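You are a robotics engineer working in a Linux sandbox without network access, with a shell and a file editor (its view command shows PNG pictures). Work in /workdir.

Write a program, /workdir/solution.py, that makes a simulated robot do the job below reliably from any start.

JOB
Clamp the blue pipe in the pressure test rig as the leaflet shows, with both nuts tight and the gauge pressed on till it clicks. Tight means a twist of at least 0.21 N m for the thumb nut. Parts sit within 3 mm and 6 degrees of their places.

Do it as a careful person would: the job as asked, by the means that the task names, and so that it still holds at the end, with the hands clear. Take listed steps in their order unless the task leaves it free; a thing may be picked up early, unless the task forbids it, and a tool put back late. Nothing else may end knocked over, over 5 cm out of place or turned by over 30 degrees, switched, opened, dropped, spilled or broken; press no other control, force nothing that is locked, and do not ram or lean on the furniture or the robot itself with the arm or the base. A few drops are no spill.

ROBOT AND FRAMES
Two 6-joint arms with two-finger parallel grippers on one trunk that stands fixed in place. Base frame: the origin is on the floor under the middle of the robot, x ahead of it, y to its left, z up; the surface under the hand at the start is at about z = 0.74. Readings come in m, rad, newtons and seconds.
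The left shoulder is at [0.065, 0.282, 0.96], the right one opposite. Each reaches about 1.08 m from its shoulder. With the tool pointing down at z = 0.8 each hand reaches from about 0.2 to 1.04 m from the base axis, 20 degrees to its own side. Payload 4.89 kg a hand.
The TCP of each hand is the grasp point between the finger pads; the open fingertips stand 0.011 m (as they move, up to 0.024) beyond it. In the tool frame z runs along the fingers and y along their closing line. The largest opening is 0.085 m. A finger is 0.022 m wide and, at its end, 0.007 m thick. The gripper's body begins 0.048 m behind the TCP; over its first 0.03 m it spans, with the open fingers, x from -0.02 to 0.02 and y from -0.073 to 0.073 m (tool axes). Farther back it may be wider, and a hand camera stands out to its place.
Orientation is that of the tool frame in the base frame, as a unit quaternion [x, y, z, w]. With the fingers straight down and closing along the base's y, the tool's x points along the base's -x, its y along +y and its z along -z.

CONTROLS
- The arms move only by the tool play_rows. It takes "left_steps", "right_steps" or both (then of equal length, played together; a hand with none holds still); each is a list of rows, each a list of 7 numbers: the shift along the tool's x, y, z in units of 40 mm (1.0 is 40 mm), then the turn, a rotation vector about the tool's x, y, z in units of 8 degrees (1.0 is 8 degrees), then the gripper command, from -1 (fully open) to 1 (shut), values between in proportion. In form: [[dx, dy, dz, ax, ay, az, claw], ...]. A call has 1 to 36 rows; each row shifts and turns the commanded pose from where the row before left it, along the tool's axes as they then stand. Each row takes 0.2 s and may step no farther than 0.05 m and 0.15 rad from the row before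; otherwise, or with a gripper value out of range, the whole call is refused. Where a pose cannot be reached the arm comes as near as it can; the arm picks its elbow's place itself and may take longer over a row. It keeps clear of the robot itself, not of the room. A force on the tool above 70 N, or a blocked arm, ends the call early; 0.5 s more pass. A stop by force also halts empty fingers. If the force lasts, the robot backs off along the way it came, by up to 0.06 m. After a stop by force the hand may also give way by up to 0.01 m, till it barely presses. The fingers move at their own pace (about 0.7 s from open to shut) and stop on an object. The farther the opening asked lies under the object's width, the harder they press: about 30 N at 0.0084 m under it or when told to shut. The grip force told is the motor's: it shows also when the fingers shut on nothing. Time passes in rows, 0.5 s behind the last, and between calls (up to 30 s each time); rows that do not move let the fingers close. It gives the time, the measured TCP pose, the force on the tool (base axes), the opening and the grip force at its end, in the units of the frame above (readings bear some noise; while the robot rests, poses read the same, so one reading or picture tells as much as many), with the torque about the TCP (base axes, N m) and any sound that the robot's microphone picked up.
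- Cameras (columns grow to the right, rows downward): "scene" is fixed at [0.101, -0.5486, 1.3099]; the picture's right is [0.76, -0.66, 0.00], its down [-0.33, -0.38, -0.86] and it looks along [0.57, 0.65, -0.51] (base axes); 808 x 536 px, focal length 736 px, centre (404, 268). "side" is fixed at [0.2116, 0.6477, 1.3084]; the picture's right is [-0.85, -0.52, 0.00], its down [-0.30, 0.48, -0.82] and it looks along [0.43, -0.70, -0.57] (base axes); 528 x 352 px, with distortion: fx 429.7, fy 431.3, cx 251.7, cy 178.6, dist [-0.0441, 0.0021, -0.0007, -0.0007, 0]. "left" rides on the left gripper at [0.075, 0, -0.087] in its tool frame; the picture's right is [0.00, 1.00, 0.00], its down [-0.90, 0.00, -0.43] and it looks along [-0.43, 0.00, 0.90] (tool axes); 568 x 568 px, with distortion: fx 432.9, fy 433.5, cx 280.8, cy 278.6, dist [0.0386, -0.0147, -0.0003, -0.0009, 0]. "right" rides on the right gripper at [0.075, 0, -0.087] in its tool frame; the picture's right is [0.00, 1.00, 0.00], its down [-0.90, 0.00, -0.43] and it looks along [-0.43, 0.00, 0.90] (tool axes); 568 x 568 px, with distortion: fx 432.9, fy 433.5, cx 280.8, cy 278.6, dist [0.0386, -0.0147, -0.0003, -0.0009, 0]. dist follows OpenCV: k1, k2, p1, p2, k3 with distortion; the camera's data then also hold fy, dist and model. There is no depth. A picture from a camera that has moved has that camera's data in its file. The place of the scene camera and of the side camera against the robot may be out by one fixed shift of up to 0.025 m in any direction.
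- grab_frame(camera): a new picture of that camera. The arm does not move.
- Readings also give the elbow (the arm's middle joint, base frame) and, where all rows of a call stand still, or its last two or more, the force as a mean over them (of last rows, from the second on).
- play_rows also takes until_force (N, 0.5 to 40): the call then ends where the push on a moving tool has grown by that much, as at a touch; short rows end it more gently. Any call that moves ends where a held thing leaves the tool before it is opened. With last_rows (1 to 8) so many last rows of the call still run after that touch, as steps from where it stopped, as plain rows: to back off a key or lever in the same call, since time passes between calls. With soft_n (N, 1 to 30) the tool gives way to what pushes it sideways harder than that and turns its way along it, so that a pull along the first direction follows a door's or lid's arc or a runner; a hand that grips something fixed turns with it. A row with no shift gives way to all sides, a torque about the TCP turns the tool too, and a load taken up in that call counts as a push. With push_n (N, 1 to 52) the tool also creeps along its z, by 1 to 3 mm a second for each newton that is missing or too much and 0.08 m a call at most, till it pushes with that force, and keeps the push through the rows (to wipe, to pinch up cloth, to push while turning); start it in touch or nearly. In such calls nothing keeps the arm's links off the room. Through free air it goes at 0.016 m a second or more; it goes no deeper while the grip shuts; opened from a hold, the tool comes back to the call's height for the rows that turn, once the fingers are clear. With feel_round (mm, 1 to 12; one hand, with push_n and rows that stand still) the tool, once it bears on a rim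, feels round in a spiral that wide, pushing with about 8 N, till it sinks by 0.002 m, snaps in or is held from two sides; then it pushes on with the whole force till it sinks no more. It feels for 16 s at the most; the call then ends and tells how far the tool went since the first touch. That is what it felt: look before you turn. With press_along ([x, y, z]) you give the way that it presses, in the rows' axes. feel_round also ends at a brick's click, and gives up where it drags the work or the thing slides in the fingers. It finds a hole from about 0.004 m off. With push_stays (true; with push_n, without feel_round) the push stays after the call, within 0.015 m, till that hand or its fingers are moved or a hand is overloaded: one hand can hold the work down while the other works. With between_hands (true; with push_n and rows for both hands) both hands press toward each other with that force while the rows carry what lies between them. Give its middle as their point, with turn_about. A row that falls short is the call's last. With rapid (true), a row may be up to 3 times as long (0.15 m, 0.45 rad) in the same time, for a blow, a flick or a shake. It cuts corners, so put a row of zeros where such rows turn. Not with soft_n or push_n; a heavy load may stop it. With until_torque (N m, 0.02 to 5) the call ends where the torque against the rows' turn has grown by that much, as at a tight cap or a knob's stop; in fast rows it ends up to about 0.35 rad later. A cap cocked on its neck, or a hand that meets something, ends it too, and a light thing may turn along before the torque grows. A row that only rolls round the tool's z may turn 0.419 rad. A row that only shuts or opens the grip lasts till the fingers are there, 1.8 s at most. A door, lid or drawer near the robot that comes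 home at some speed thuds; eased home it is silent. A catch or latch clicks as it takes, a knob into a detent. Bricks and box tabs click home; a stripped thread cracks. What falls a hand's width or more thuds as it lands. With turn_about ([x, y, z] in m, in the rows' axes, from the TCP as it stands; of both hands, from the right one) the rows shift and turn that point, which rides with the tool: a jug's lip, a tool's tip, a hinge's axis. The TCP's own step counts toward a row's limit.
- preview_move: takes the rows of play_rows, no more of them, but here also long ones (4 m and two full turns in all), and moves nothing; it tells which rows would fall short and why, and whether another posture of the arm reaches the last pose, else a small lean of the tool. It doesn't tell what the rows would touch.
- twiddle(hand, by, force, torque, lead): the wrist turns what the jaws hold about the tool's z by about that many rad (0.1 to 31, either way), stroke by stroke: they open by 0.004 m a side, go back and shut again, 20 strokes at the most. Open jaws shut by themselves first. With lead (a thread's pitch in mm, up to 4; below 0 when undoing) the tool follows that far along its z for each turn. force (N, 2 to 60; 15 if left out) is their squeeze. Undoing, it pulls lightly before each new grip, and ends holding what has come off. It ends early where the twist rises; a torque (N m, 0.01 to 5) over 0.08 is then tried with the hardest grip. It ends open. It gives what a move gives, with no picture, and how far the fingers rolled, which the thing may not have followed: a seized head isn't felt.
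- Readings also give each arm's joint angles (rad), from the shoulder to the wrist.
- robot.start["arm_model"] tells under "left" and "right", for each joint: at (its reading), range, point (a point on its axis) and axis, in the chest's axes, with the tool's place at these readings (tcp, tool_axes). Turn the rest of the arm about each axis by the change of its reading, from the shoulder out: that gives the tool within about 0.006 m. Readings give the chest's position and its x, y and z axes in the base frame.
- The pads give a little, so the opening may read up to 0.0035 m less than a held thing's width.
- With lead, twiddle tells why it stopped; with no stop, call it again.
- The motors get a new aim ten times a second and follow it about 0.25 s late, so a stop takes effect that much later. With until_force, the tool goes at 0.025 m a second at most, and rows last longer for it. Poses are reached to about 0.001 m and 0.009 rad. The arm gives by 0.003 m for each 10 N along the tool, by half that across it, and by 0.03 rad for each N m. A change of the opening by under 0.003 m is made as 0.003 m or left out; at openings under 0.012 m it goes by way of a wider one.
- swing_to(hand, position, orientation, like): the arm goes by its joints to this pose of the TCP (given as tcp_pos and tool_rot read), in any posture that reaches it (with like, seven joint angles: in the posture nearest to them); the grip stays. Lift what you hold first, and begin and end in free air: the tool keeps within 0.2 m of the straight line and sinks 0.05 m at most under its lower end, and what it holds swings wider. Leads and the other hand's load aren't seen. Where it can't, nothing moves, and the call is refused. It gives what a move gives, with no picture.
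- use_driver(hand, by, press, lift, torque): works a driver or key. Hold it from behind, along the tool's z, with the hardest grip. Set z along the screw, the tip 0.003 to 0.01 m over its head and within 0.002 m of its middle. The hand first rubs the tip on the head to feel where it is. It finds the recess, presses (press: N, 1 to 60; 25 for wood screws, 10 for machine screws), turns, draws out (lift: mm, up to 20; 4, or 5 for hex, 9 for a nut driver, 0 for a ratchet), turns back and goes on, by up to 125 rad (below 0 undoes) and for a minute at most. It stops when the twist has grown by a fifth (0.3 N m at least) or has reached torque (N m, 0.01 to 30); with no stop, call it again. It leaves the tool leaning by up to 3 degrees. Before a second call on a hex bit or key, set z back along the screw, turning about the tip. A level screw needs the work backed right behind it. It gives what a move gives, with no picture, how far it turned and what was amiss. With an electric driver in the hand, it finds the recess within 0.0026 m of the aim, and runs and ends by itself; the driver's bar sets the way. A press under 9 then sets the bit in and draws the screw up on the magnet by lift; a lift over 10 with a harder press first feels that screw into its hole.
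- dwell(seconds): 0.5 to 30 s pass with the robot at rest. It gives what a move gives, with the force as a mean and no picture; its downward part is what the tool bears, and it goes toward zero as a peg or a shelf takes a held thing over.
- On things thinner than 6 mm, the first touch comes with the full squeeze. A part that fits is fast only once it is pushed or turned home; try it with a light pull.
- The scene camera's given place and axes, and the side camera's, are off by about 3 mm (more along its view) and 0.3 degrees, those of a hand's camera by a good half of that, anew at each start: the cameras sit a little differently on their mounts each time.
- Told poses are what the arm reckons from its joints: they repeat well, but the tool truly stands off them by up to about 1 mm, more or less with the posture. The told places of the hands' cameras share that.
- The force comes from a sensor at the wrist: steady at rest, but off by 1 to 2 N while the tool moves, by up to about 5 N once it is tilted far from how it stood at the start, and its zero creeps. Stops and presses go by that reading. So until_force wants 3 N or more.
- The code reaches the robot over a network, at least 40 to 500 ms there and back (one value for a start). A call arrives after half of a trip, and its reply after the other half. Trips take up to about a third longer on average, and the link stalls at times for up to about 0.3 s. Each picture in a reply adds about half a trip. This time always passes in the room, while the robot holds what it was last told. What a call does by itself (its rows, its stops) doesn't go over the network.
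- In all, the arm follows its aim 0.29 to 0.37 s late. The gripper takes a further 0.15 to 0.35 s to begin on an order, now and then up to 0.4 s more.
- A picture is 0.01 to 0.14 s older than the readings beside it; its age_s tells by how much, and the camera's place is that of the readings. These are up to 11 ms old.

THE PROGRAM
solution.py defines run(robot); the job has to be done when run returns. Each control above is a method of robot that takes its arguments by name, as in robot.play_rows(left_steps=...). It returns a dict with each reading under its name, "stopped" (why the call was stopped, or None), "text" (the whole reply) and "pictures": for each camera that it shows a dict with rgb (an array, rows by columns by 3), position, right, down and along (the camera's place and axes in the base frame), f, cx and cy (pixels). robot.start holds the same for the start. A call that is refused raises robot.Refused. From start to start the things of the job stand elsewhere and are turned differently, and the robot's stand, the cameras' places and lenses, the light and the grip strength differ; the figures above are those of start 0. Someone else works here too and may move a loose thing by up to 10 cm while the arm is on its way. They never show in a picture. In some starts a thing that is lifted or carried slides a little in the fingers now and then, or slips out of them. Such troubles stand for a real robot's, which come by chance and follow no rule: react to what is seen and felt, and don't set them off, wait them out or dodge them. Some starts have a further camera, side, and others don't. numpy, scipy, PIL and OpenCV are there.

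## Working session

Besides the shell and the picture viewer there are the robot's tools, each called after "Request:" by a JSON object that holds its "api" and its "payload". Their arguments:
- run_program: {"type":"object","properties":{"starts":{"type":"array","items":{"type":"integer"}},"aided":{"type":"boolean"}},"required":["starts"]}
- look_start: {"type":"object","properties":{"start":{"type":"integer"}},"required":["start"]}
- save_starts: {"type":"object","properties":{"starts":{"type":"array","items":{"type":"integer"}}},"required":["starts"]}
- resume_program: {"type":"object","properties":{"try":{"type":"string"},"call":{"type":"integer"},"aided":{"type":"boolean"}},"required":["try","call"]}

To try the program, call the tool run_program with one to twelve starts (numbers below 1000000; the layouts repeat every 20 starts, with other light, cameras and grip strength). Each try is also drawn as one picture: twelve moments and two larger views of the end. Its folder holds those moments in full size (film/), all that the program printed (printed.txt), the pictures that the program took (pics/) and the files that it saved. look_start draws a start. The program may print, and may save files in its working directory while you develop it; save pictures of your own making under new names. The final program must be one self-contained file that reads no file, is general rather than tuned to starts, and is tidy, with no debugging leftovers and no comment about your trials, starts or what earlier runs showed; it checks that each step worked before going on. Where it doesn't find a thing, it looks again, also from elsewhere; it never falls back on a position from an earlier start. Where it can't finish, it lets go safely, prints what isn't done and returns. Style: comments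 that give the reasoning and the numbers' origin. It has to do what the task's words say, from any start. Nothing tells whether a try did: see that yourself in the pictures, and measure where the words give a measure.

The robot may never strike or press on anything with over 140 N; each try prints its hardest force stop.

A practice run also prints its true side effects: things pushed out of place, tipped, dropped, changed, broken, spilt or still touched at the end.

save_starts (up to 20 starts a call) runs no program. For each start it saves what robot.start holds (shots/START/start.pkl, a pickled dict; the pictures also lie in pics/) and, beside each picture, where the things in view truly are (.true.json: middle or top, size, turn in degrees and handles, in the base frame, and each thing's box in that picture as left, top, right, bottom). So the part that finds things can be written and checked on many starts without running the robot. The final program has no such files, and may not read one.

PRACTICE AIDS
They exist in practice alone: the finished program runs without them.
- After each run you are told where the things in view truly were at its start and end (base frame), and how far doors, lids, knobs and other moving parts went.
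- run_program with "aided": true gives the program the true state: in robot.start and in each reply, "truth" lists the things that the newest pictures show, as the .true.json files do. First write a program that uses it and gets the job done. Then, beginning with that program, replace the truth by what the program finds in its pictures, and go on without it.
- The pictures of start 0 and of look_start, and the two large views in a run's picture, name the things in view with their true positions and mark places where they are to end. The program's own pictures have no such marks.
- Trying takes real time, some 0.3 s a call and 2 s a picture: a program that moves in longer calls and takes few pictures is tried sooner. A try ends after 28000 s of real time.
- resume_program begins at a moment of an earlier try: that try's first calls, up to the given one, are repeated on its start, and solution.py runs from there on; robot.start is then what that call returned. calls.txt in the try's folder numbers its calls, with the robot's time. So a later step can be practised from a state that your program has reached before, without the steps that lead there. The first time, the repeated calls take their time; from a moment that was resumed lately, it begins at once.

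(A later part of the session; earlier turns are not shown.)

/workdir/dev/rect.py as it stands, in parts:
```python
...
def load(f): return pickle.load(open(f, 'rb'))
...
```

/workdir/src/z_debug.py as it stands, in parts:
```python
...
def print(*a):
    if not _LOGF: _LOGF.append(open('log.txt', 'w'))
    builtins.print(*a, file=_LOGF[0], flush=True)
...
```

```bash
cd /workdir; cat src/b_models_min.py src/e_job_truth.py src/z_debug.py
```

```text
SIZE = dict(ring=(27, 10), pipe=(25, 110), plug=(27, 52), nut=(14, 15), gauge=(25, 50), holder=(30, 22), jar=(33, 95))


class Thing:
    def __init__(self, kind, frame):
        self.kind, self.frame = kind, frame

    @property
    def height(self):
        return dict(bar=12, base=180, leaflet=265, box=75).get(self.kind) * MM if self.kind not in SIZE else SIZE[self.kind][1] * MM

    def points(self):
        a = np.linspace(0, 2 * np.pi, 24, endpoint=False)
        def disc(r, z, x=0): return np.c_[x + r * np.cos(a), r * np.sin(a), z + 0 * a]
        def slab(x, y, z): return np.array([[i, j, z] for i in np.linspace(-x, x, 15) for j in np.linspace(-y, y, 9)])
        if self.kind in SIZE: p = disc(*SIZE[self.kind])
        elif self.kind == 'bar': p = slab(64, 18, 12)
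        elif self.kind == 'box': p = slab(85, 55, 75)
        elif self.kind == 'base': p = np.vstack([slab(75, 42, 18), disc(19.5, 46)] + [disc(4, z, x) for x in (-47, 47) for z in (60, 100, 140, 180)])
        else: p = np.array([[i, -96 + 160 * s, 265 * s] for i in np.linspace(-210, 210, 30) for s in np.linspace(0, 1, 20)])
        return carry(self.frame, p * MM)


NAMES = {'pipe test base': 'base', 'seal ring': 'ring', 'water pipe': 'pipe', 'end plug': 'plug', 'clamp bar': 'bar', 'thumb nut': 'nut',
         'pressure gauge': 'gauge', 'gauge holder': 'holder', 'leaflet': 'leaflet', 'pellet jar': 'jar', 'retain box': 'box'}
#        TCP over foot, opening to come down with, opening asked, width held, foot when seated, foot at entry, push
PARTS = dict(ring=(24.5, 75, 47, 46, 18, 46, 10), pipe=(100, 75, 0, 48.5, 28, 46, 12), plug=(53.5, 40, 0, 9.6, 124, 138, 10),
             bar=(26, 60, 0, 36, 148, 180, 8), nut=(28.5, 55, 0, 27.5, 167, 180, 5), gauge=(49, 75, 0, 49.5, 162, 176, 8))
TOP = TABLE + 0.18
THREAD = False
VARIANTS = dict(zip([544,667,356,627,631,488,492,401,683,461,512,465,658,640,614,466,638,664,687,651], 'ABCABCABCABCABCABCAB'))


class Failed(Exception):
    pass


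class Job:
    def __init__(self, robot):
        self.robot = robot
        self.hands = [Hand(robot, 'left'), Hand(robot, 'right')]
        self.things = {}
        self.placed = []
        self.known = set()
        self.tilt = {}
        JOB[0] = self

    def look(self, hand, tag):
        hand.picture(tag)
        seen = []
        for t in hand.shot['truth']:
            kind = NAMES.get(t['name'])
            if not kind: continue
            frame = pose(t['centre'][:2] + [t['foot_top_z'][0]], np.radians(t['yaw']))
            name = kind
            if kind == 'nut':
                olds = [n for n in self.things if n.startswith('nut') and n not in seen]
                name = min(olds, key=lambda n: apart(self.things[n].frame, frame), default=None)
                count = sum(n.startswith('nut') for n in self.things)
                if count < 2 and (name is None or apart(self.things[name].frame, frame) > 0.02): name = f'nut {count + 1}'
                held = getattr(hand, 'held', None)
                if held and held[0].startswith('nut') and apart(hand.measured(), frame) < 0.03 and held[0] not in seen and frame[2, 3] > 0.76: name = held[0]
            seen.append(name)
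            if name in self.things and apart(self.things[name].frame, frame) > 0.002 and not (getattr(hand, 'held', None) and hand.held[0] == name):
                print('   MOVED', name, self.things[name].frame[:3, 3].round(3), '->', t['centre'], t['tilt'], t['foot_top_z'])
            self.things[name] = Thing(kind, frame); self.tilt[name] = t['tilt']
        return seen

    def obstacles(self, but):
        return np.vstack([t.points() for n, t in self.things.items() if n != but])

    def travel(self, hand, goal, hang=0.025, step=0.04):
        z = (TABLE + 0.212 if 'gauge' in self.placed else TOP) + 0.02 + hang
        if hand.aim[2, 3] < z - 0.002: hand.move(hand.within_reach(at_height(hand.aim, z)), step)
        hand.move(hand.within_reach(at_height(goal, max(z, goal[2, 3]))), step)
        if goal[2, 3] < z: hand.move(hand.within_reach(goal), step)

    def park(self, hand):
        goal = pose((0.45, hand.sign * 0.52, 1.08))
        if apart(hand.aim, goal) > 0.01: self.travel(hand, goal)

    def use(self, hand):
        self.park(self.hands[hand is self.hands[0]])

    def survey(self):
        for hand in self.hands:
            self.use(hand)
            for x, y, z in [(0.38, 0.22, 1.10), (0.56, 0.22, 1.10), (0.72, 0.22, 1.06)]:
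                self.travel(hand, pose((x, hand.sign * y, z)))
                self.look(hand, 'survey')

    def study_rig(self, hand):
        if hand.side in self.known: return
        self.known.add(hand.side)
        base = self.things['base'].frame
        for turn, z in [(-1.9, 1.0), (0, 0.97), (1.9, 1.0)]:
            self.travel(hand, pose((*base[:2, 3], z), hand.heading(base[:3, 3]) + turn))
            self.look(hand, 'rig')

    def grasp(self, hand, name):
        thing = self.things[name]
        lift, opening = PARTS[thing.kind][0] * MM, PARTS[thing.kind][1] * MM
        points = self.obstacles(name)
        at = thing.frame[:3, 3] + (0, 0, lift)
        yaws = yaw_of(thing.frame) + np.array([0, np.pi]) if thing.kind == 'bar' else hand.heading(at) + np.radians(np.arange(-150, 151, 15))
        best = (-np.inf, None)
        for yaw in yaws:
            for lean in np.radians([0, 6, 12, 18]):
                frame = shifted(pose(at, yaw, -lean), (0, 0, 0.011 * np.sin(lean)) - np.array([np.cos(yaw), np.sin(yaw), 0]) * 0.018 * np.sin(lean))
                if name == 'ring' and self.variant == 'C': frame = frame @ pose((0, 0.0218, 0))
                if hand.spare_reach(frame) < 0.015 or abs(hand.roll(frame)) > 2.8: continue
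                score = min(clearance(frame, opening, points), 0.02) - 0.002 * abs(hand.roll(frame)) - 0.05 * lean
                if score > best[0]: best = (score, frame)
                break
        return best

    def seat(self, name):
        base = self.things['base'].frame
        kind = self.things[name].kind
        along = 0.047 * (1 if name == 'nut 1' else -1) if kind == 'nut' else 0
        return base @ pose((along, 0, PARTS[kind][4] * MM))

    def choose(self, name):
        def merit(hand):
            spare = hand.spare_reach(at_height(self.seat(name), 1.04 if name == 'pipe' else 1.0))
            part = hand.spare_reach(at_height(self.things[name].frame, 0.9))
            return min(spare - 0.02, part + 0.03, 0.1) + 0.02 * (hand.side in self.known)
        return max(self.hands, key=merit)

    def pick(self, hand, name):
        kind = self.things[name].kind
        lift, opening, asked, width = (v * MM for v in PARTS[kind][:4])
        for attempt in range(5):
            if 10 < self.tilt[name] < 170 or self.tilt[name] > 10 and name not in ('ring', 'pipe', 'bar'): raise Failed(f'{name} lies at {self.tilt[name]}')
            score, grasp = self.grasp(hand, name)
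            print('  grasp', name, hand.side, round(score, 4))
            if grasp is None: raise Failed(f'{name} out of reach')
            before = self.things[name].frame
            self.travel(hand, at_height(grasp, 0.98))
            hand.grip(opening)
            self.look(hand, f'high {name}')
            if apart(before, self.things[name].frame) > 0.006: continue
            rise = self.things[name].height - lift + 0.024 + 0.025
            hand.move(hand.within_reach(grasp @ pose((0, 0, rise))))
            self.look(hand, f'low {name}')
            if apart(before, self.things[name].frame) > 0.006: continue
            grasp = shifted(grasp, self.things[name].frame[:3, 3] - before[:3, 3])
            before = self.things[name].frame
            hand.move(grasp @ pose((0, 0, rise - 0.012)))
            if not hand.move(grasp, step=0.005, until_force=5): continue
            self.look(hand, f'round {name}')
            if apart(before, self.things[name].frame) > 0.004: continue
            got = hand.grip(asked)
            if abs(got - width) > (0.006 if name == 'ring' else 0.003):
                hand.grip(opening); continue
            self.look(hand, f'shut {name}')
            part = pose(self.things[name].frame[:3, 3], yaw_of(hand.aim))
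            hand.held = (name, np.linalg.inv(hand.aim) @ part)
            hand.held[1][1, 3] = -0.0218 if name == 'ring' and self.variant == 'C' else 0
            return
        raise Failed(f'cannot pick {name}')

    def check_held(self, hand, tag):
        name, held = hand.held
        self.look(hand, f'{tag} {name}')
        now = np.linalg.inv(hand.measured()) @ self.things[name].frame
        print('   HELD', name, tag, 'change', ((now[:3, 3] - held[:3, 3]) / MM).round(1), 'tilt', self.tilt[name], 'w', hand.read('grip_width'))
        if np.linalg.norm(now[:3, 3] - held[:3, 3]) > 0.03 or hand.read('grip_width') < 0.003:
            SAY('DROPPED', name, tag)
            hand.held = None
            return False
        if np.linalg.norm(now[:3, 3] - held[:3, 3]) > 0.0018:
            SAY('SLID', name, tag, ((now[:3, 3] - held[:3, 3]) / MM).round(1), self.tilt[name])
            held[[0, 2], 3] = now[[0, 2], 3]
        return True

    def lower(self, hand, goal, force):
        """Go down to a pose, giving way to side forces. Tells how far above it the hand stays."""
        zero = hand.force()
        for attempt in range(8):
            before = hand.measured()[2, 3]
            if hand.move(at_height(hand.aim, goal[2, 3] - 0.006), step=0.002, until_force=force): break
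            left = hand.measured()[2, 3] - goal[2, 3]
            if left < 0.0015 or (attempt and before - hand.measured()[2, 3] < 0.0004): break
            side = (hand.force() - zero) * (1, 1, 0)
            hand.move(shifted(hand.aim, np.clip(side * 0.2 * MM, -MM, MM)))
        return hand.measured()[2, 3] - goal[2, 3]

    def put_on(self, hand):
        name, held = hand.held
        kind = self.things[name].kind
        _, opening, _, width, seated, entry, push = PARTS[kind]
        hang = -held[2, 3]
        base = self.things['base'].frame
        turns = (0, 180) if kind == 'bar' else (40, -40, 140, -140)
        seat = self.seat(name)
        yaw = min(yaw_of(base) + np.radians(turns), key=lambda y: abs(wrap(y - hand.heading(seat[:3, 3]))))
        if name == 'ring' and self.variant == 'C':
            def merit(y):
                f = pose(seat[:3, 3], y) @ np.linalg.inv(held)
                return min(0.012, clearance(f, 0.02, self.obstacles(name)) if 0 else clearance(f, 0.02, np.array([p for p in self.obstacles(name) if p[2] > 0.79]))) - 0.002 * abs(hand.roll(f))
            yaw = max(np.radians(np.arange(0, 360, 10)), key=merit); print('  merit', merit(yaw), np.degrees(wrap(yaw - yaw_of(base))))
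        def tool(foot): return pose((*self.seat(name)[:2, 3], TABLE + foot * MM), yaw) @ np.linalg.inv(hand.held[1])
        hand.move(hand.within_reach(at_height(hand.aim, TOP + 0.02 + hang)), 0.025)
        if not self.check_held(hand, 'lifted'): return False
        self.travel(hand, tool(205), hang, 0.025)
        if not self.check_held(hand, 'over'): return False
        for attempt in range(3):
            hand.settle(tool(entry + 22))
            if not self.check_held(hand, 'near'): return False
            hand.settle(tool(entry + 5))
            left = self.lower(hand, tool(seated), push)
            print('  left over the seat', name, round(left / MM, 1))
            if not self.check_held(hand, 'down'): return False
            if left < (0.012 if kind == 'ring' else 0.003): break
        else:
            hand.settle(tool(entry + 2))
            hand.move(hand.aim, rest=3, push_n=10, feel_round=3)
            left = self.lower(hand, tool(seated), push)
            print('  FELT left over the seat', name, round(left / MM, 1))
            if left > 0.004: raise Failed(f'{name} does not go on')
        if name == 'ring' and self.variant == 'A':
            hand.grip(0.048)
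            hand.move(tool(41), step=0.002, until_force=8)
            hand.grip(0.053)
            hand.move(tool(21), step=0.003, until_force=10)
        hand.grip(0.066 if name == 'ring' and self.variant != 'C' else width * MM + 0.014)
        hand.held = None
        self.placed.append(name)
        if kind == 'ring':
            self.look(hand, 'let ring')
            SAY('ring let go', [(t['tilt'], t['foot_top_z']) for t in hand.shot['truth'] if t['name'] == 'seal ring'])
            yaw = min(yaw_of(base) + np.radians(turns), key=lambda y: abs(wrap(y - hand.heading(seat[:3, 3]))))
            for other in (0, 1):
                frame = pose(seat[:3, 3], yaw if not other else 2 * yaw_of(base) - yaw)
                if abs(hand.roll(frame)) > 2.8: frame = frame @ pose(yaw=np.pi)
                if other or self.variant == 'C': self.travel(hand, at_height(frame, TABLE + 0.085))
                else: hand.move(at_height(frame, TABLE + 0.085))
                hand.grip(0.044)
                hand.move(at_height(frame, TABLE + 0.028 + fingertip(0.044) - 0.004), step=0.003, until_force=10)
                print('  fingertips over the plate', round((hand.measured()[2, 3] - fingertip(0.044) - TABLE - 0.018) / MM, 1))
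                hand.move(at_height(frame, TABLE + 0.11))
                hand.grip(0.06)
                self.look(hand, 'pressed ring')
                SAY('ring pressed', [(t['tilt'], t['foot_top_z']) for t in hand.shot['truth'] if t['name'] == 'seal ring'])
        if kind == 'nut' and THREAD:
            for _ in range(3): hand.twiddle(by=12, force=15, torque=0.07, lead=1.25)
        if kind == 'gauge':
            top = TABLE + 0.212 + fingertip(0.036)
            frame = pose((*seat[:2, 3], top + 0.008), yaw)
            hand.move(frame); hand.grip(0.036)
            hand.move(at_height(frame, top - 0.01), step=0.002, until_force=5)
            for _ in range(12):
                hand.move(shifted(hand.aim, (0, 0, -0.002)), rest=2)
                if hand.sounds and 'snap' in hand.sounds[-1] or hand.read('force')[2] > 36: break
            print('  sounds', hand.sounds)
        hand.move(hand.within_reach(at_height(hand.aim, max(0.97, hand.aim[2, 3] + 0.04))))
        self.look(hand, f'done {name}')
        print('  DONE', name, (self.things[name].frame[:3, 3] - self.seat(name)[:3, 3]).round(4), self.tilt[name])
        return True

    def run(self):
        self.survey()
        self.variant = VARIANTS[int(round(self.things['base'].frame[0, 3] * 1000))]
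        SAY('variant', self.variant)
        PARTS['ring'] = (28.4, 22, 0, 8, 42, 46, 6) if self.variant == 'C' else (24, 75, 40, 40, 46, 46, 4)
        for name in ['ring', 'pipe', 'plug', 'bar', 'nut 1', 'nut 2', 'gauge']:
            for attempt in range(4):
                hand = self.choose(name)
                print('STEP', name, hand.side)
                self.use(hand)
                self.study_rig(hand)
                self.pick(hand, name)
                if self.put_on(hand): break
                hand.grip(WIDEST)
                self.travel(hand, at_height(hand.aim, 1.08))
                self.look(hand, 'lost')
                self.survey()
            else:
                raise Failed(f'{name} keeps falling')
        for hand in self.hands: self.park(hand)


def run(robot):
    try:
        Job(robot).run()
        SAY('ALL DONE', time.process_time())
    except Failed as why:
        SAY('FAILED', why)


import pickle, sys, time
SNAPS = []
JOB = [None]
def LOG(hand):
    r = hand.reply; h = hand.side
    if h + '_tcp_pos' not in r or r.get('pictures'): return
    m = hand.measured()
    extra = [l[:150] for l in r['text'].split('\n') if not l.startswith(('t:', 'left_', 'right_', 'chest', 'left joints', 'right joints'))]
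    f = sys._getframe(1); names = []
    while f and len(names) < 3:
        if f.f_code.co_name not in ('take', '_play'): names.append(f.f_code.co_name)
        f = f.f_back
    print(f"      {r['t']:6.1f} {h[0]} {'<'.join(names)} {m[:3,3].round(4)} yaw {np.degrees(yaw_of(m)):.0f} tilt {np.degrees(np.arccos(min(1,m[2,2]))):.1f} F {r[h+'_force']} Tz {r[h+'_wrist_torque'][2]} w {r[h+'_grip_width']} {r[h+'_finger_force']}", *extra)
def SAVE(hand, tag):
    r = hand.shot; job = JOB[0]
    n = len(SNAPS)
    d = dict(n=n, tag=tag, side=hand.side, pic=r['pictures'][hand.side], truth=r.get('truth'), frame=hand.measured(), opening=hand.opening,
             last={k: v for k, v in hand.reply.items() if k not in ('pictures', 'truth')},
             things={k: (t.kind, t.frame.copy()) for k, t in job.things.items()}, placed=list(job.placed),
             held=getattr(hand, 'held', None) and (hand.held[0], hand.held[1].copy()), mount=getattr(hand, 'mount', None))
    SNAPS.append(tag)
    pickle.dump(d, open(f's{n:03d}_{tag.replace(" ", "_")}.pkl', 'wb'))
    print(f'   picture {n} {tag}')

import builtins
_LOGF = []
def print(*a):
    if not _LOGF: _LOGF.append(open('log.txt', 'w'))
    builtins.print(*a, file=_LOGF[0], flush=True)
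def SAY(*a):
    print(*a); builtins.print(*a)
```

```bash
cd /workdir; cat dev/show.py dev/mock.py dev/mount_check.py dev/rect.py; ls runs/015_start0; python3 -c "
import pickle
d=pickle.load(open('runs/015_start0/s000_survey.pkl','rb'))
print({k:(v if k!='rgb' else v.shape) for k,v in d['pic'].items()})
for t in d['truth']: print(t)
print(d['last'].keys())
s=pickle.load(open('shots/0/start.pkl','rb')); print(s.keys()); print({k:(v if k!='rgb' else v.shape) for k,v in s['pictures']['scene'].items()})
"
```

```text
import sys, pickle, glob, numpy as np, cv2
# usage: show.py out cols scale crop gamma pkl...
out, cols, scale, crop, gamma = sys.argv[1], int(sys.argv[2]), float(sys.argv[3]), sys.argv[4], float(sys.argv[5])
ims = []
for f in sys.argv[6:]:
    im = pickle.load(open(f, 'rb'))['pic']['rgb']
    if crop != '-':
        l, t, r, b = map(int, crop.split(',')); im = im[t:b, l:r]
    im = cv2.resize((255 * (im / 255.) ** gamma).astype('uint8'), None, fx=scale, fy=scale, interpolation=cv2.INTER_AREA if scale < 1 else cv2.INTER_CUBIC)
    cv2.putText(im, f.split('/')[-2][4:].replace('start', '') + ' ' + f.split('/')[-1][1:-4], (2, 11), 0, 0.4, (255, 255, 0))
    ims.append(im)
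while len(ims) % cols: ims.append(ims[0] * 0)
cv2.imwrite(out, np.vstack([np.hstack(ims[i:i + cols]) for i in range(0, len(ims), cols)])[:, :, ::-1])
"""Kinematic stand-in for the robot, to catch crashes before a real try (truth mode)."""
import sys, pickle, json, glob, runpy, os, numpy as np
from scipy.spatial.transform import Rotation as Rot
class Mock:
    class Refused(Exception): pass
    def __init__(s, n):
        s.start = pickle.load(open(f'/workdir/shots/{n}/start.pkl', 'rb')); d = {}
        for f in glob.glob(f'/workdir/shots/{n}/pics/*.true.json'):
            for t in json.load(open(f))['things']: d[(t['name'], tuple(t['centre']))] = t
        s.things = list(d.values()); s.t = 0
        s.p = {h: np.array(s.start[h + '_tcp_pos']) for h in ('left', 'right')}
        s.R = {h: Rot.from_quat(s.start[h + '_tool_rot']) for h in s.p}; s.w = dict(left=.085, right=.085); s.held = dict(left=None, right=None)
    def reply(s):
        r = dict(stopped=None, text='', t=s.t)
        for h in s.p:
            r.update({h + '_tcp_pos': s.p[h].round(4).tolist(), h + '_tool_rot': s.R[h].as_quat().tolist(), h + '_force': [0, 0, 0], h + '_mean force': [0, 0, 0], h + '_wrist_torque': [0, 0, 0], h + '_grip_width': s.w[h], h + '_finger_force': 0})
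        return r
    def play_rows(s, left_steps=None, right_steps=None, **kw):
        h, rows = ('left', left_steps) if left_steps else ('right', right_steps)
        assert 1 <= len(rows) <= 36
        for r in rows:
            assert np.linalg.norm(r[:3]) * .04 <= .05 and np.radians(np.linalg.norm(r[3:6]) * 8) <= .15, r
            s.p[h] = s.p[h] + s.R[h].apply(np.array(r[:3]) * .04); s.R[h] = s.R[h] * Rot.from_rotvec(np.radians(r[3:6]) * 8)
            w = (1 - r[6]) / 2 * .085
            near = [t for t in s.things if np.hypot(*(t['centre'][:2] - s.p[h][:2])) < .025 and abs(s.p[h][2] - t['foot_top_z'][1]) < .025 and t['foot_top_z'][0] < .745]
            if s.held[h] and w > s.w[h] + .002: s.held[h] = None
            elif near and not s.held[h] and w < .041 and w < s.w[h] - .002:
                t = near[0]; s.held[h] = (t, s.R[h].inv().apply(np.r_[t['centre'][:2], t['foot_top_z'][0]] - s.p[h]))
                s.w[h] = {'seal ring': max(w, .008), 'water pipe': .0485, 'end plug': .0096, 'clamp bar': .036, 'thumb nut': .0275}.get(t['name'], .0495)
            if s.held[h]:
                t, o = s.held[h]; q = s.p[h] + s.R[h].apply(o); t['centre'] = q.tolist(); t['foot_top_z'] = [q[2], q[2] + t['size'][2]]
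            else: s.w[h] = w
        s.t += 1 + .2 * len(rows)
        return s.reply()
    def grab_frame(s, camera): return dict(pictures={camera: {}}, truth=s.things)
os.makedirs('/workdir/tmp/mock', exist_ok=True); os.chdir('/workdir/tmp/mock')
for n in sys.argv[1:]: runpy.run_path('/workdir/solution.py')['run'](Mock(int(n)))
import pickle,glob,numpy as np
from scipy.spatial.transform import Rotation as R
for s in range(0,12,2):
  for side in ('left','right'):
    v=[]
    for f in sorted(glob.glob(f'runs/015_start{s}/s*.pkl'))[::2]:
        d=pickle.load(open(f,'rb'))
        if d['side']!=side: continue
        p=d['pic']; C=np.eye(4); C[:3,:3]=np.c_[p['right'],p['down'],p['along']]; C[:3,3]=p['position']
        M=np.linalg.inv(d['frame'])@C
        v.append(np.r_[M[:3,3]*1000, np.degrees(np.arctan2(M[0,2],-M[2,2])), np.degrees(M[0,0]), np.degrees(M[2,0])])
    if v: print(s,side,len(v),np.median(v,0).round(2),np.std(v,0).round(2))
print(M.round(4))
import numpy as np, cv2, pickle
def load(f): return pickle.load(open(f, 'rb'))
def proj(p, X):
    X = np.asarray(X, float); sh = X.shape[:-1]
    d = X.reshape(-1, 3) - p['position']
    z = d @ p['along']; x = d @ p['right'] / z; y = d @ p['down'] / z
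    k1, k2, p1, p2, k3 = p.get('dist', [0] * 5)
    r2 = x * x + y * y; g = 1 + k1 * r2 + k2 * r2 * r2
    xd = x * g + 2 * p1 * x * y + p2 * (r2 + 2 * x * x); yd = y * g + p1 * (r2 + 2 * y * y) + 2 * p2 * x * y
    return np.stack([p['cx'] + p['f'] * xd, p['cy'] + p.get('fy', p['f']) * yd], -1).reshape(*sh, 2)
def rect(p, o, ex, ey, xr, yr, s, grid=10, gamma=0.6, off=0.0):
    xs = np.arange(xr[0], xr[1], 1 / s); ys = np.arange(yr[1], yr[0], -1 / s)
    X = np.array(o) + (xs[None, :, None] * np.array(ex) + ys[:, None, None] * np.array(ey)) / 1000
    uv = (proj(p, X) + off).astype(np.float32)
    im = cv2.remap(p['rgb'], uv[..., 0], uv[..., 1], cv2.INTER_CUBIC)
    im = (255 * (im / 255.) ** gamma).astype(np.uint8).copy()
    ov = im.copy()
    for x in range(int(np.ceil(xr[0] / grid)) * grid, int(xr[1]), grid):
        u = int(round((x - xr[0]) * s)); cv2.line(ov, (u, 0), (u, im.shape[0]), (0, 255, 0), 1); cv2.putText(im, str(x), (u + 1, 10), 0, 0.35, (255, 0, 255))
    for y in range(int(np.ceil(yr[0] / grid)) * grid, int(yr[1]), grid):
        v = int(round((yr[1] - y) * s)); cv2.line(ov, (0, v), (im.shape[1], v), (0, 255, 0), 1); cv2.putText(im, str(y), (0, v - 1), 0, 0.35, (255, 0, 255))
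    return cv2.addWeighted(im, 0.7, ov, 0.3, 0)
def save(f, ims, cols=99):
    h = max(i.shape[0] for i in ims); rows = []
    for k in range(0, len(ims), cols):
        rows.append(np.hstack([np.pad(i, ((0, h - i.shape[0]), (0, 4), (0, 0))) for i in ims[k:k + cols]]))
    w = max(r.shape[1] for r in rows)
    cv2.imwrite(f, np.vstack([np.pad(r, ((0, 4), (0, w - r.shape[1]), (0, 0))) for r in rows])[:, :, ::-1])
calls.txt
film
film.png
log.txt
pics
printed.txt
s000_survey.pkl
s001_survey.pkl
s002_survey.pkl
s003_survey.pkl
s004_survey.pkl
s005_survey.pkl
s006_rig.pkl
s007_rig.pkl
s008_rig.pkl
s009_high_ring.pkl
s010_low_ring.pkl
s011_round_ring.pkl
s012_shut_ring.pkl
s013_lifted_ring.pkl
s014_over_ring.pkl
s015_near_ring.pkl
s016_down_ring.pkl
s017_let_ring.pkl
s018_pressed_ring.pkl
s019_pressed_ring.pkl
s020_done_ring.pkl
s021_high_pipe.pkl
s022_low_pipe.pkl
s023_round_pipe.pkl
s024_shut_pipe.pkl
s025_lifted_pipe.pkl
s026_over_pipe.pkl
s027_near_pipe.pkl
s028_down_pipe.pkl
s029_done_pipe.pkl
s030_high_plug.pkl
s031_low_plug.pkl
s032_round_plug.pkl
s033_shut_plug.pkl
s034_lifted_plug.pkl
s035_over_plug.pkl
s036_near_plug.pkl
s037_down_plug.pkl
s038_done_plug.pkl
s039_high_bar.pkl
s040_low_bar.pkl
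s041_round_bar.pkl
s042_shut_bar.pkl
s043_lifted_bar.pkl
s044_over_bar.pkl
s045_near_bar.pkl
s046_down_bar.pkl
s047_done_bar.pkl
s048_high_nut_1.pkl
s049_low_nut_1.pkl
s050_round_nut_1.pkl
s051_shut_nut_1.pkl
s052_lifted_nut_1.pkl
s053_over_nut_1.pkl
s054_near_nut_1.pkl
s055_down_nut_1.pkl
s056_done_nut_1.pkl
s057_high_nut_2.pkl
s058_low_nut_2.pkl
s059_round_nut_2.pkl
s060_shut_nut_2.pkl
s061_lifted_nut_2.pkl
s062_over_nut_2.pkl
s063_near_nut_2.pkl
s064_down_nut_2.pkl
s065_done_nut_2.pkl
s066_rig.pkl
s067_rig.pkl
s068_rig.pkl
s069_high_gauge.pkl
s070_low_gauge.pkl
s071_round_gauge.pkl
s072_shut_gauge.pkl
s073_lifted_gauge.pkl
s074_lost.pkl
s075_survey.pkl
s076_survey.pkl
s077_survey.pkl
s078_survey.pkl
s079_survey.pkl
s080_survey.pkl
solution.py
{'position': array([0.3051, 0.2198, 1.1869]), 'right': array([ 8.0e-04,  1.0e+00, -1.8e-03]), 'down': array([0.9014, 0.    , 0.433 ]), 'along': array([ 0.433 , -0.0019, -0.9014]), 'f': 432.9, 'cx': 280.8, 'cy': 278.6, 'fy': 433.5, 'dist': array([ 0.0386, -0.0147, -0.0003, -0.0009,  0.    ]), 'model': 'radial', 'age_s': 0.054, 'rgb': (568, 568, 3)}
{'name': 'pipe test base', 'centre': [0.544, 0.098, 0.83], 'size': [0.15, 0.084, 0.18], 'yaw': 160.0, 'tilt': 0, 'foot_top_z': [0.74, 0.92]}
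{'name': 'seal ring', 'centre': [0.486, 0.263, 0.745], 'size': [0.054, 0.054, 0.01], 'yaw': 151.0, 'tilt': 0, 'foot_top_z': [0.74, 0.75]}
{'name': 'water pipe', 'centre': [0.695, 0.104, 0.795], 'size': [0.05, 0.05, 0.11], 'yaw': -138.0, 'tilt': 0, 'foot_top_z': [0.74, 0.85]}
{'name': 'end plug', 'centre': [0.688, 0.241, 0.766], 'size': [0.054, 0.054, 0.052], 'yaw': -34.0, 'tilt': 0, 'foot_top_z': [0.74, 0.792]}
{'name': 'clamp bar', 'centre': [0.721, -0.089, 0.746], 'size': [0.128, 0.036, 0.012], 'yaw': 105.0, 'tilt': 0, 'foot_top_z': [0.74, 0.752]}
{'name': 'thumb nut', 'centre': [0.417, -0.093, 0.747], 'size': [0.028, 0.028, 0.015], 'yaw': 143.0, 'tilt': 0, 'foot_top_z': [0.74, 0.755]}
{'name': 'thumb nut', 'centre': [0.638, -0.109, 0.747], 'size': [0.028, 0.028, 0.015], 'yaw': 129.0, 'tilt': 0, 'foot_top_z': [0.74, 0.755]}
{'name': 'pressure gauge', 'centre': [0.768, -0.223, 0.765], 'size': [0.05, 0.05, 0.05], 'yaw': 143.0, 'tilt': 0, 'foot_top_z': [0.74, 0.79]}
dict_keys(['stopped', 'text', 't', 'left_tcp_pos', 'left_tool_rot', 'left_force', 'left_wrist_torque', 'left_grip_width', 'left_finger_force', 'left_joint angles', 'left_elbow', 'right_tcp_pos', 'right_tool_rot', 'right_force', 'right_wrist_torque', 'right_grip_width', 'right_finger_force', 'right_joint angles', 'right_elbow', "left joints allow a turn about the tool's z of", 'chest position', 'chest axes'])
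dict_keys(['stopped', 'text', 't', 'left_tcp_pos', 'left_tool_rot', 'left_force', 'left_wrist_torque', 'left_grip_width', 'left_finger_force', 'left_joint angles', 'left_elbow', 'right_tcp_pos', 'right_tool_rot', 'right_force', 'right_wrist_torque', 'right_grip_width', 'right_finger_force', 'right_joint angles', 'right_elbow', 'chest position', 'chest axes', 'pictures', 'arm_model'])
{'position': array([ 0.101 , -0.5486,  1.3099]), 'right': array([ 0.7554, -0.6553,  0.    ]), 'down': array([-0.3318, -0.3825, -0.8623]), 'along': array([ 0.5651,  0.6514, -0.5063]), 'f': 736.3, 'cx': 404.0, 'cy': 268.0, 'age_s': 0.054, 'rgb': (536, 808, 3)}
```

View /workdir/start0/pics/000_scene.png

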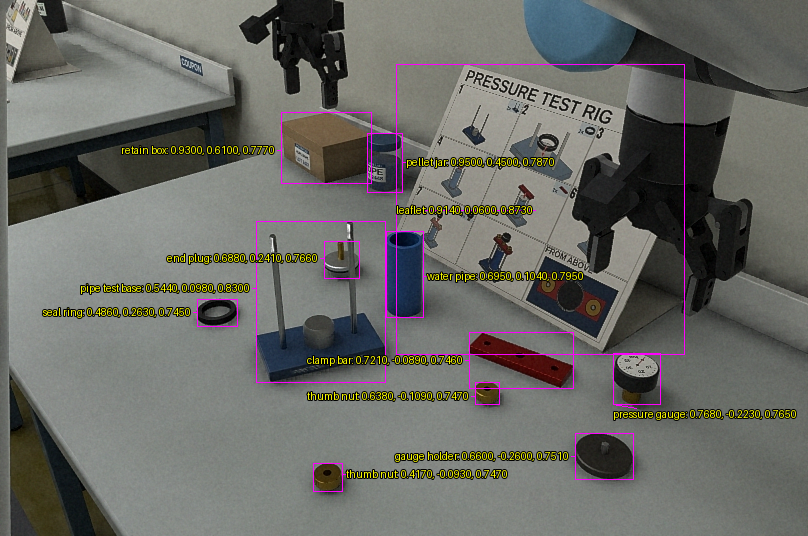

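```bash
cd /workdir; python3 dev/show.py tmp/a.png 4 0.7 - 0.8 runs/015_start0/s000* runs/015_start0/s001* runs/015_start0/s004* runs/015_start0/s005* runs/015_start2/s001* runs/015_start2/s004*  runs/015_start5/s001* runs/015_start5/s004* runs/015_start10/s001* runs/015_start10/s004* runs/015_start7/s001* runs/015_start7/s004*
```

```text
(no output)
```

View /workdir/tmp/a.png

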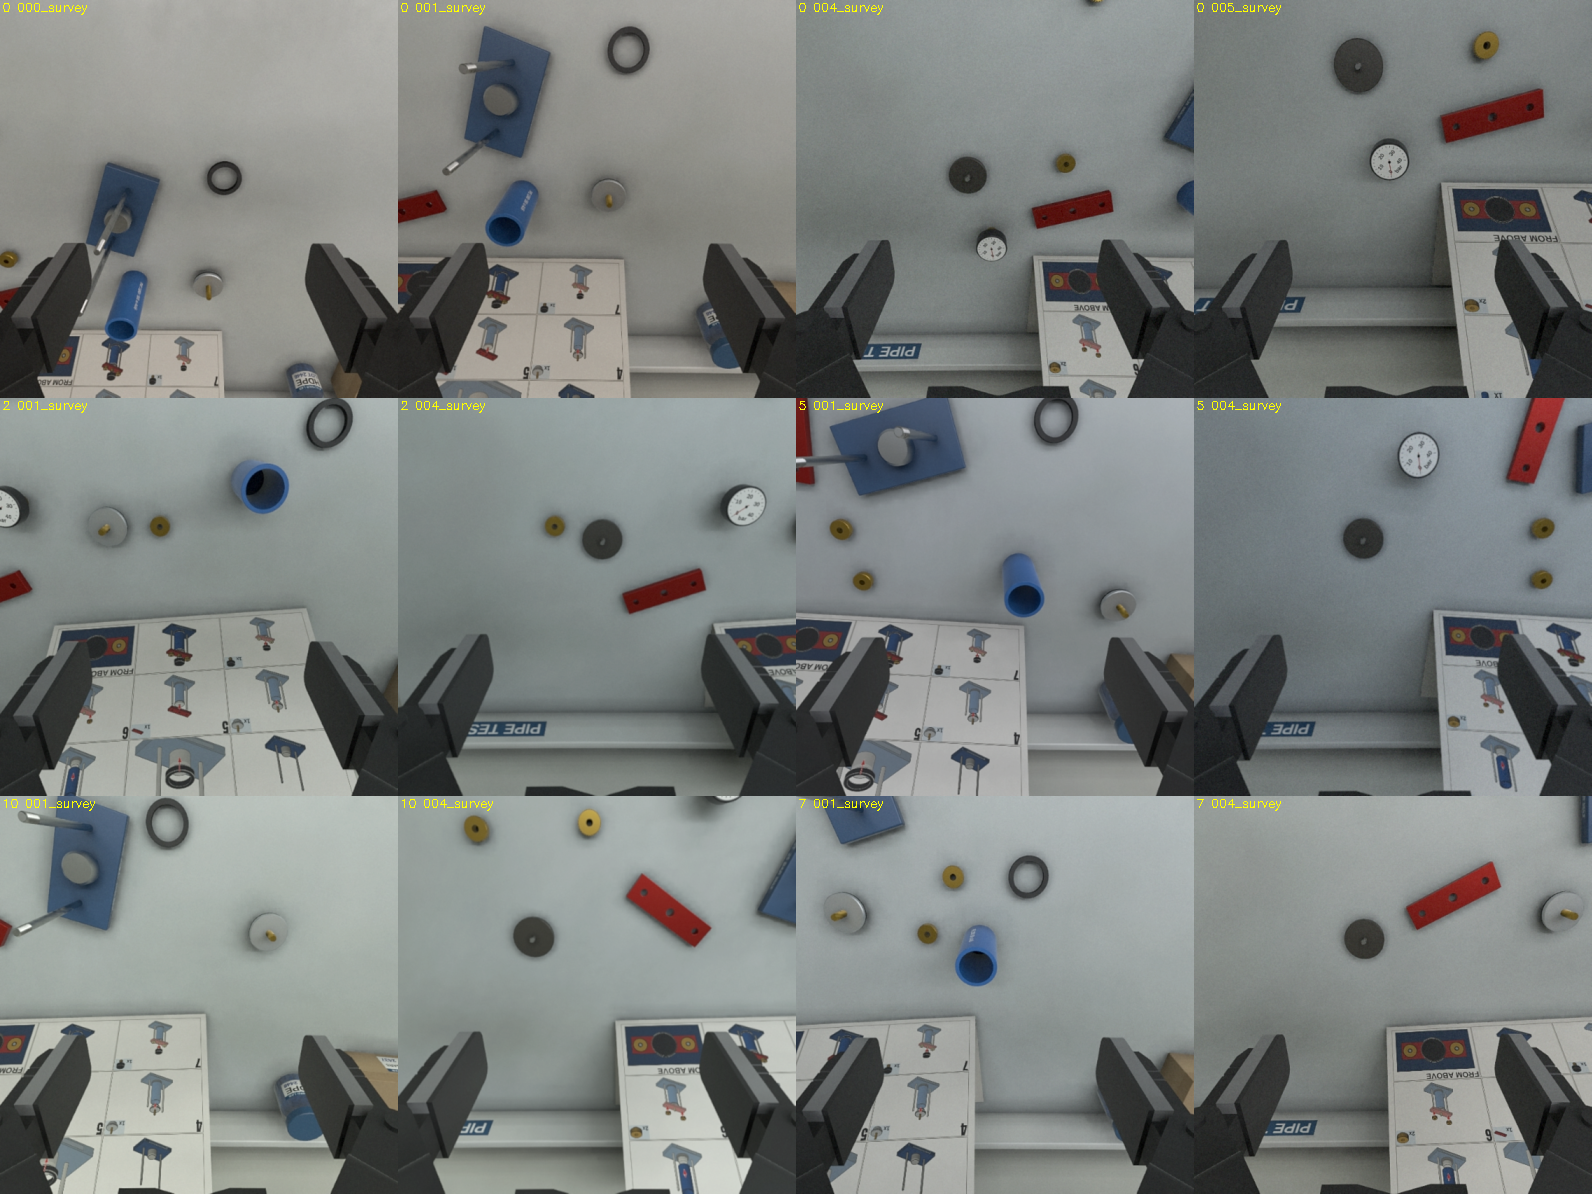

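```bash
cd /workdir; r=runs/015_start2; ls $r | tr '\n' ' ' | cut -c1-1800; python3 dev/show.py tmp/a.png 6 0.5 - 0.8 $(for p in ring pipe plug bar nut_2 gauge; do for t in high low round lifted near; do ls $r/s*_${t}_$p.pkl | head -1; done; ls $r/s*_done_$p.pkl | head -1; done)
```

```text
calls.txt film film.png log.txt pics printed.txt s000_survey.pkl s001_survey.pkl s002_survey.pkl s003_survey.pkl s004_survey.pkl s005_survey.pkl s006_rig.pkl s007_rig.pkl s008_rig.pkl s009_high_ring.pkl s010_low_ring.pkl s011_round_ring.pkl s012_shut_ring.pkl s013_lifted_ring.pkl s014_over_ring.pkl s015_near_ring.pkl s016_down_ring.pkl s017_let_ring.pkl s018_pressed_ring.pkl s019_pressed_ring.pkl s020_done_ring.pkl s021_high_pipe.pkl s022_low_pipe.pkl s023_round_pipe.pkl s024_shut_pipe.pkl s025_lifted_pipe.pkl s026_over_pipe.pkl s027_near_pipe.pkl s028_down_pipe.pkl s029_done_pipe.pkl s030_high_plug.pkl s031_low_plug.pkl s032_round_plug.pkl s033_shut_plug.pkl s034_lifted_plug.pkl s035_over_plug.pkl s036_near_plug.pkl s037_down_plug.pkl s038_done_plug.pkl s039_high_bar.pkl s040_low_bar.pkl s041_round_bar.pkl s042_shut_bar.pkl s043_lifted_bar.pkl s044_over_bar.pkl s045_near_bar.pkl s046_down_bar.pkl s047_done_bar.pkl s048_high_nut_1.pkl s049_low_nut_1.pkl s050_round_nut_1.pkl s051_shut_nut_1.pkl s052_lifted_nut_1.pkl s053_over_nut_1.pkl s054_near_nut_1.pkl s055_down_nut_1.pkl s056_done_nut_1.pkl s057_rig.pkl s058_rig.pkl s059_rig.pkl s060_high_nut_2.pkl s061_low_nut_2.pkl s062_round_nut_2.pkl s063_shut_nut_2.pkl s064_lifted_nut_2.pkl s065_over_nut_2.pkl s066_near_nut_2.pkl s067_down_nut_2.pkl s068_done_nut_2.pkl s069_high_gauge.pkl s070_low_gauge.pkl s071_round_gauge.pkl s072_shut_gauge.pkl s073_lifted_gauge.pkl s074_over_gauge.pkl s075_near_gauge.pkl s076_down_gauge.pkl s077_done_gauge.pkl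 solution.py 
```

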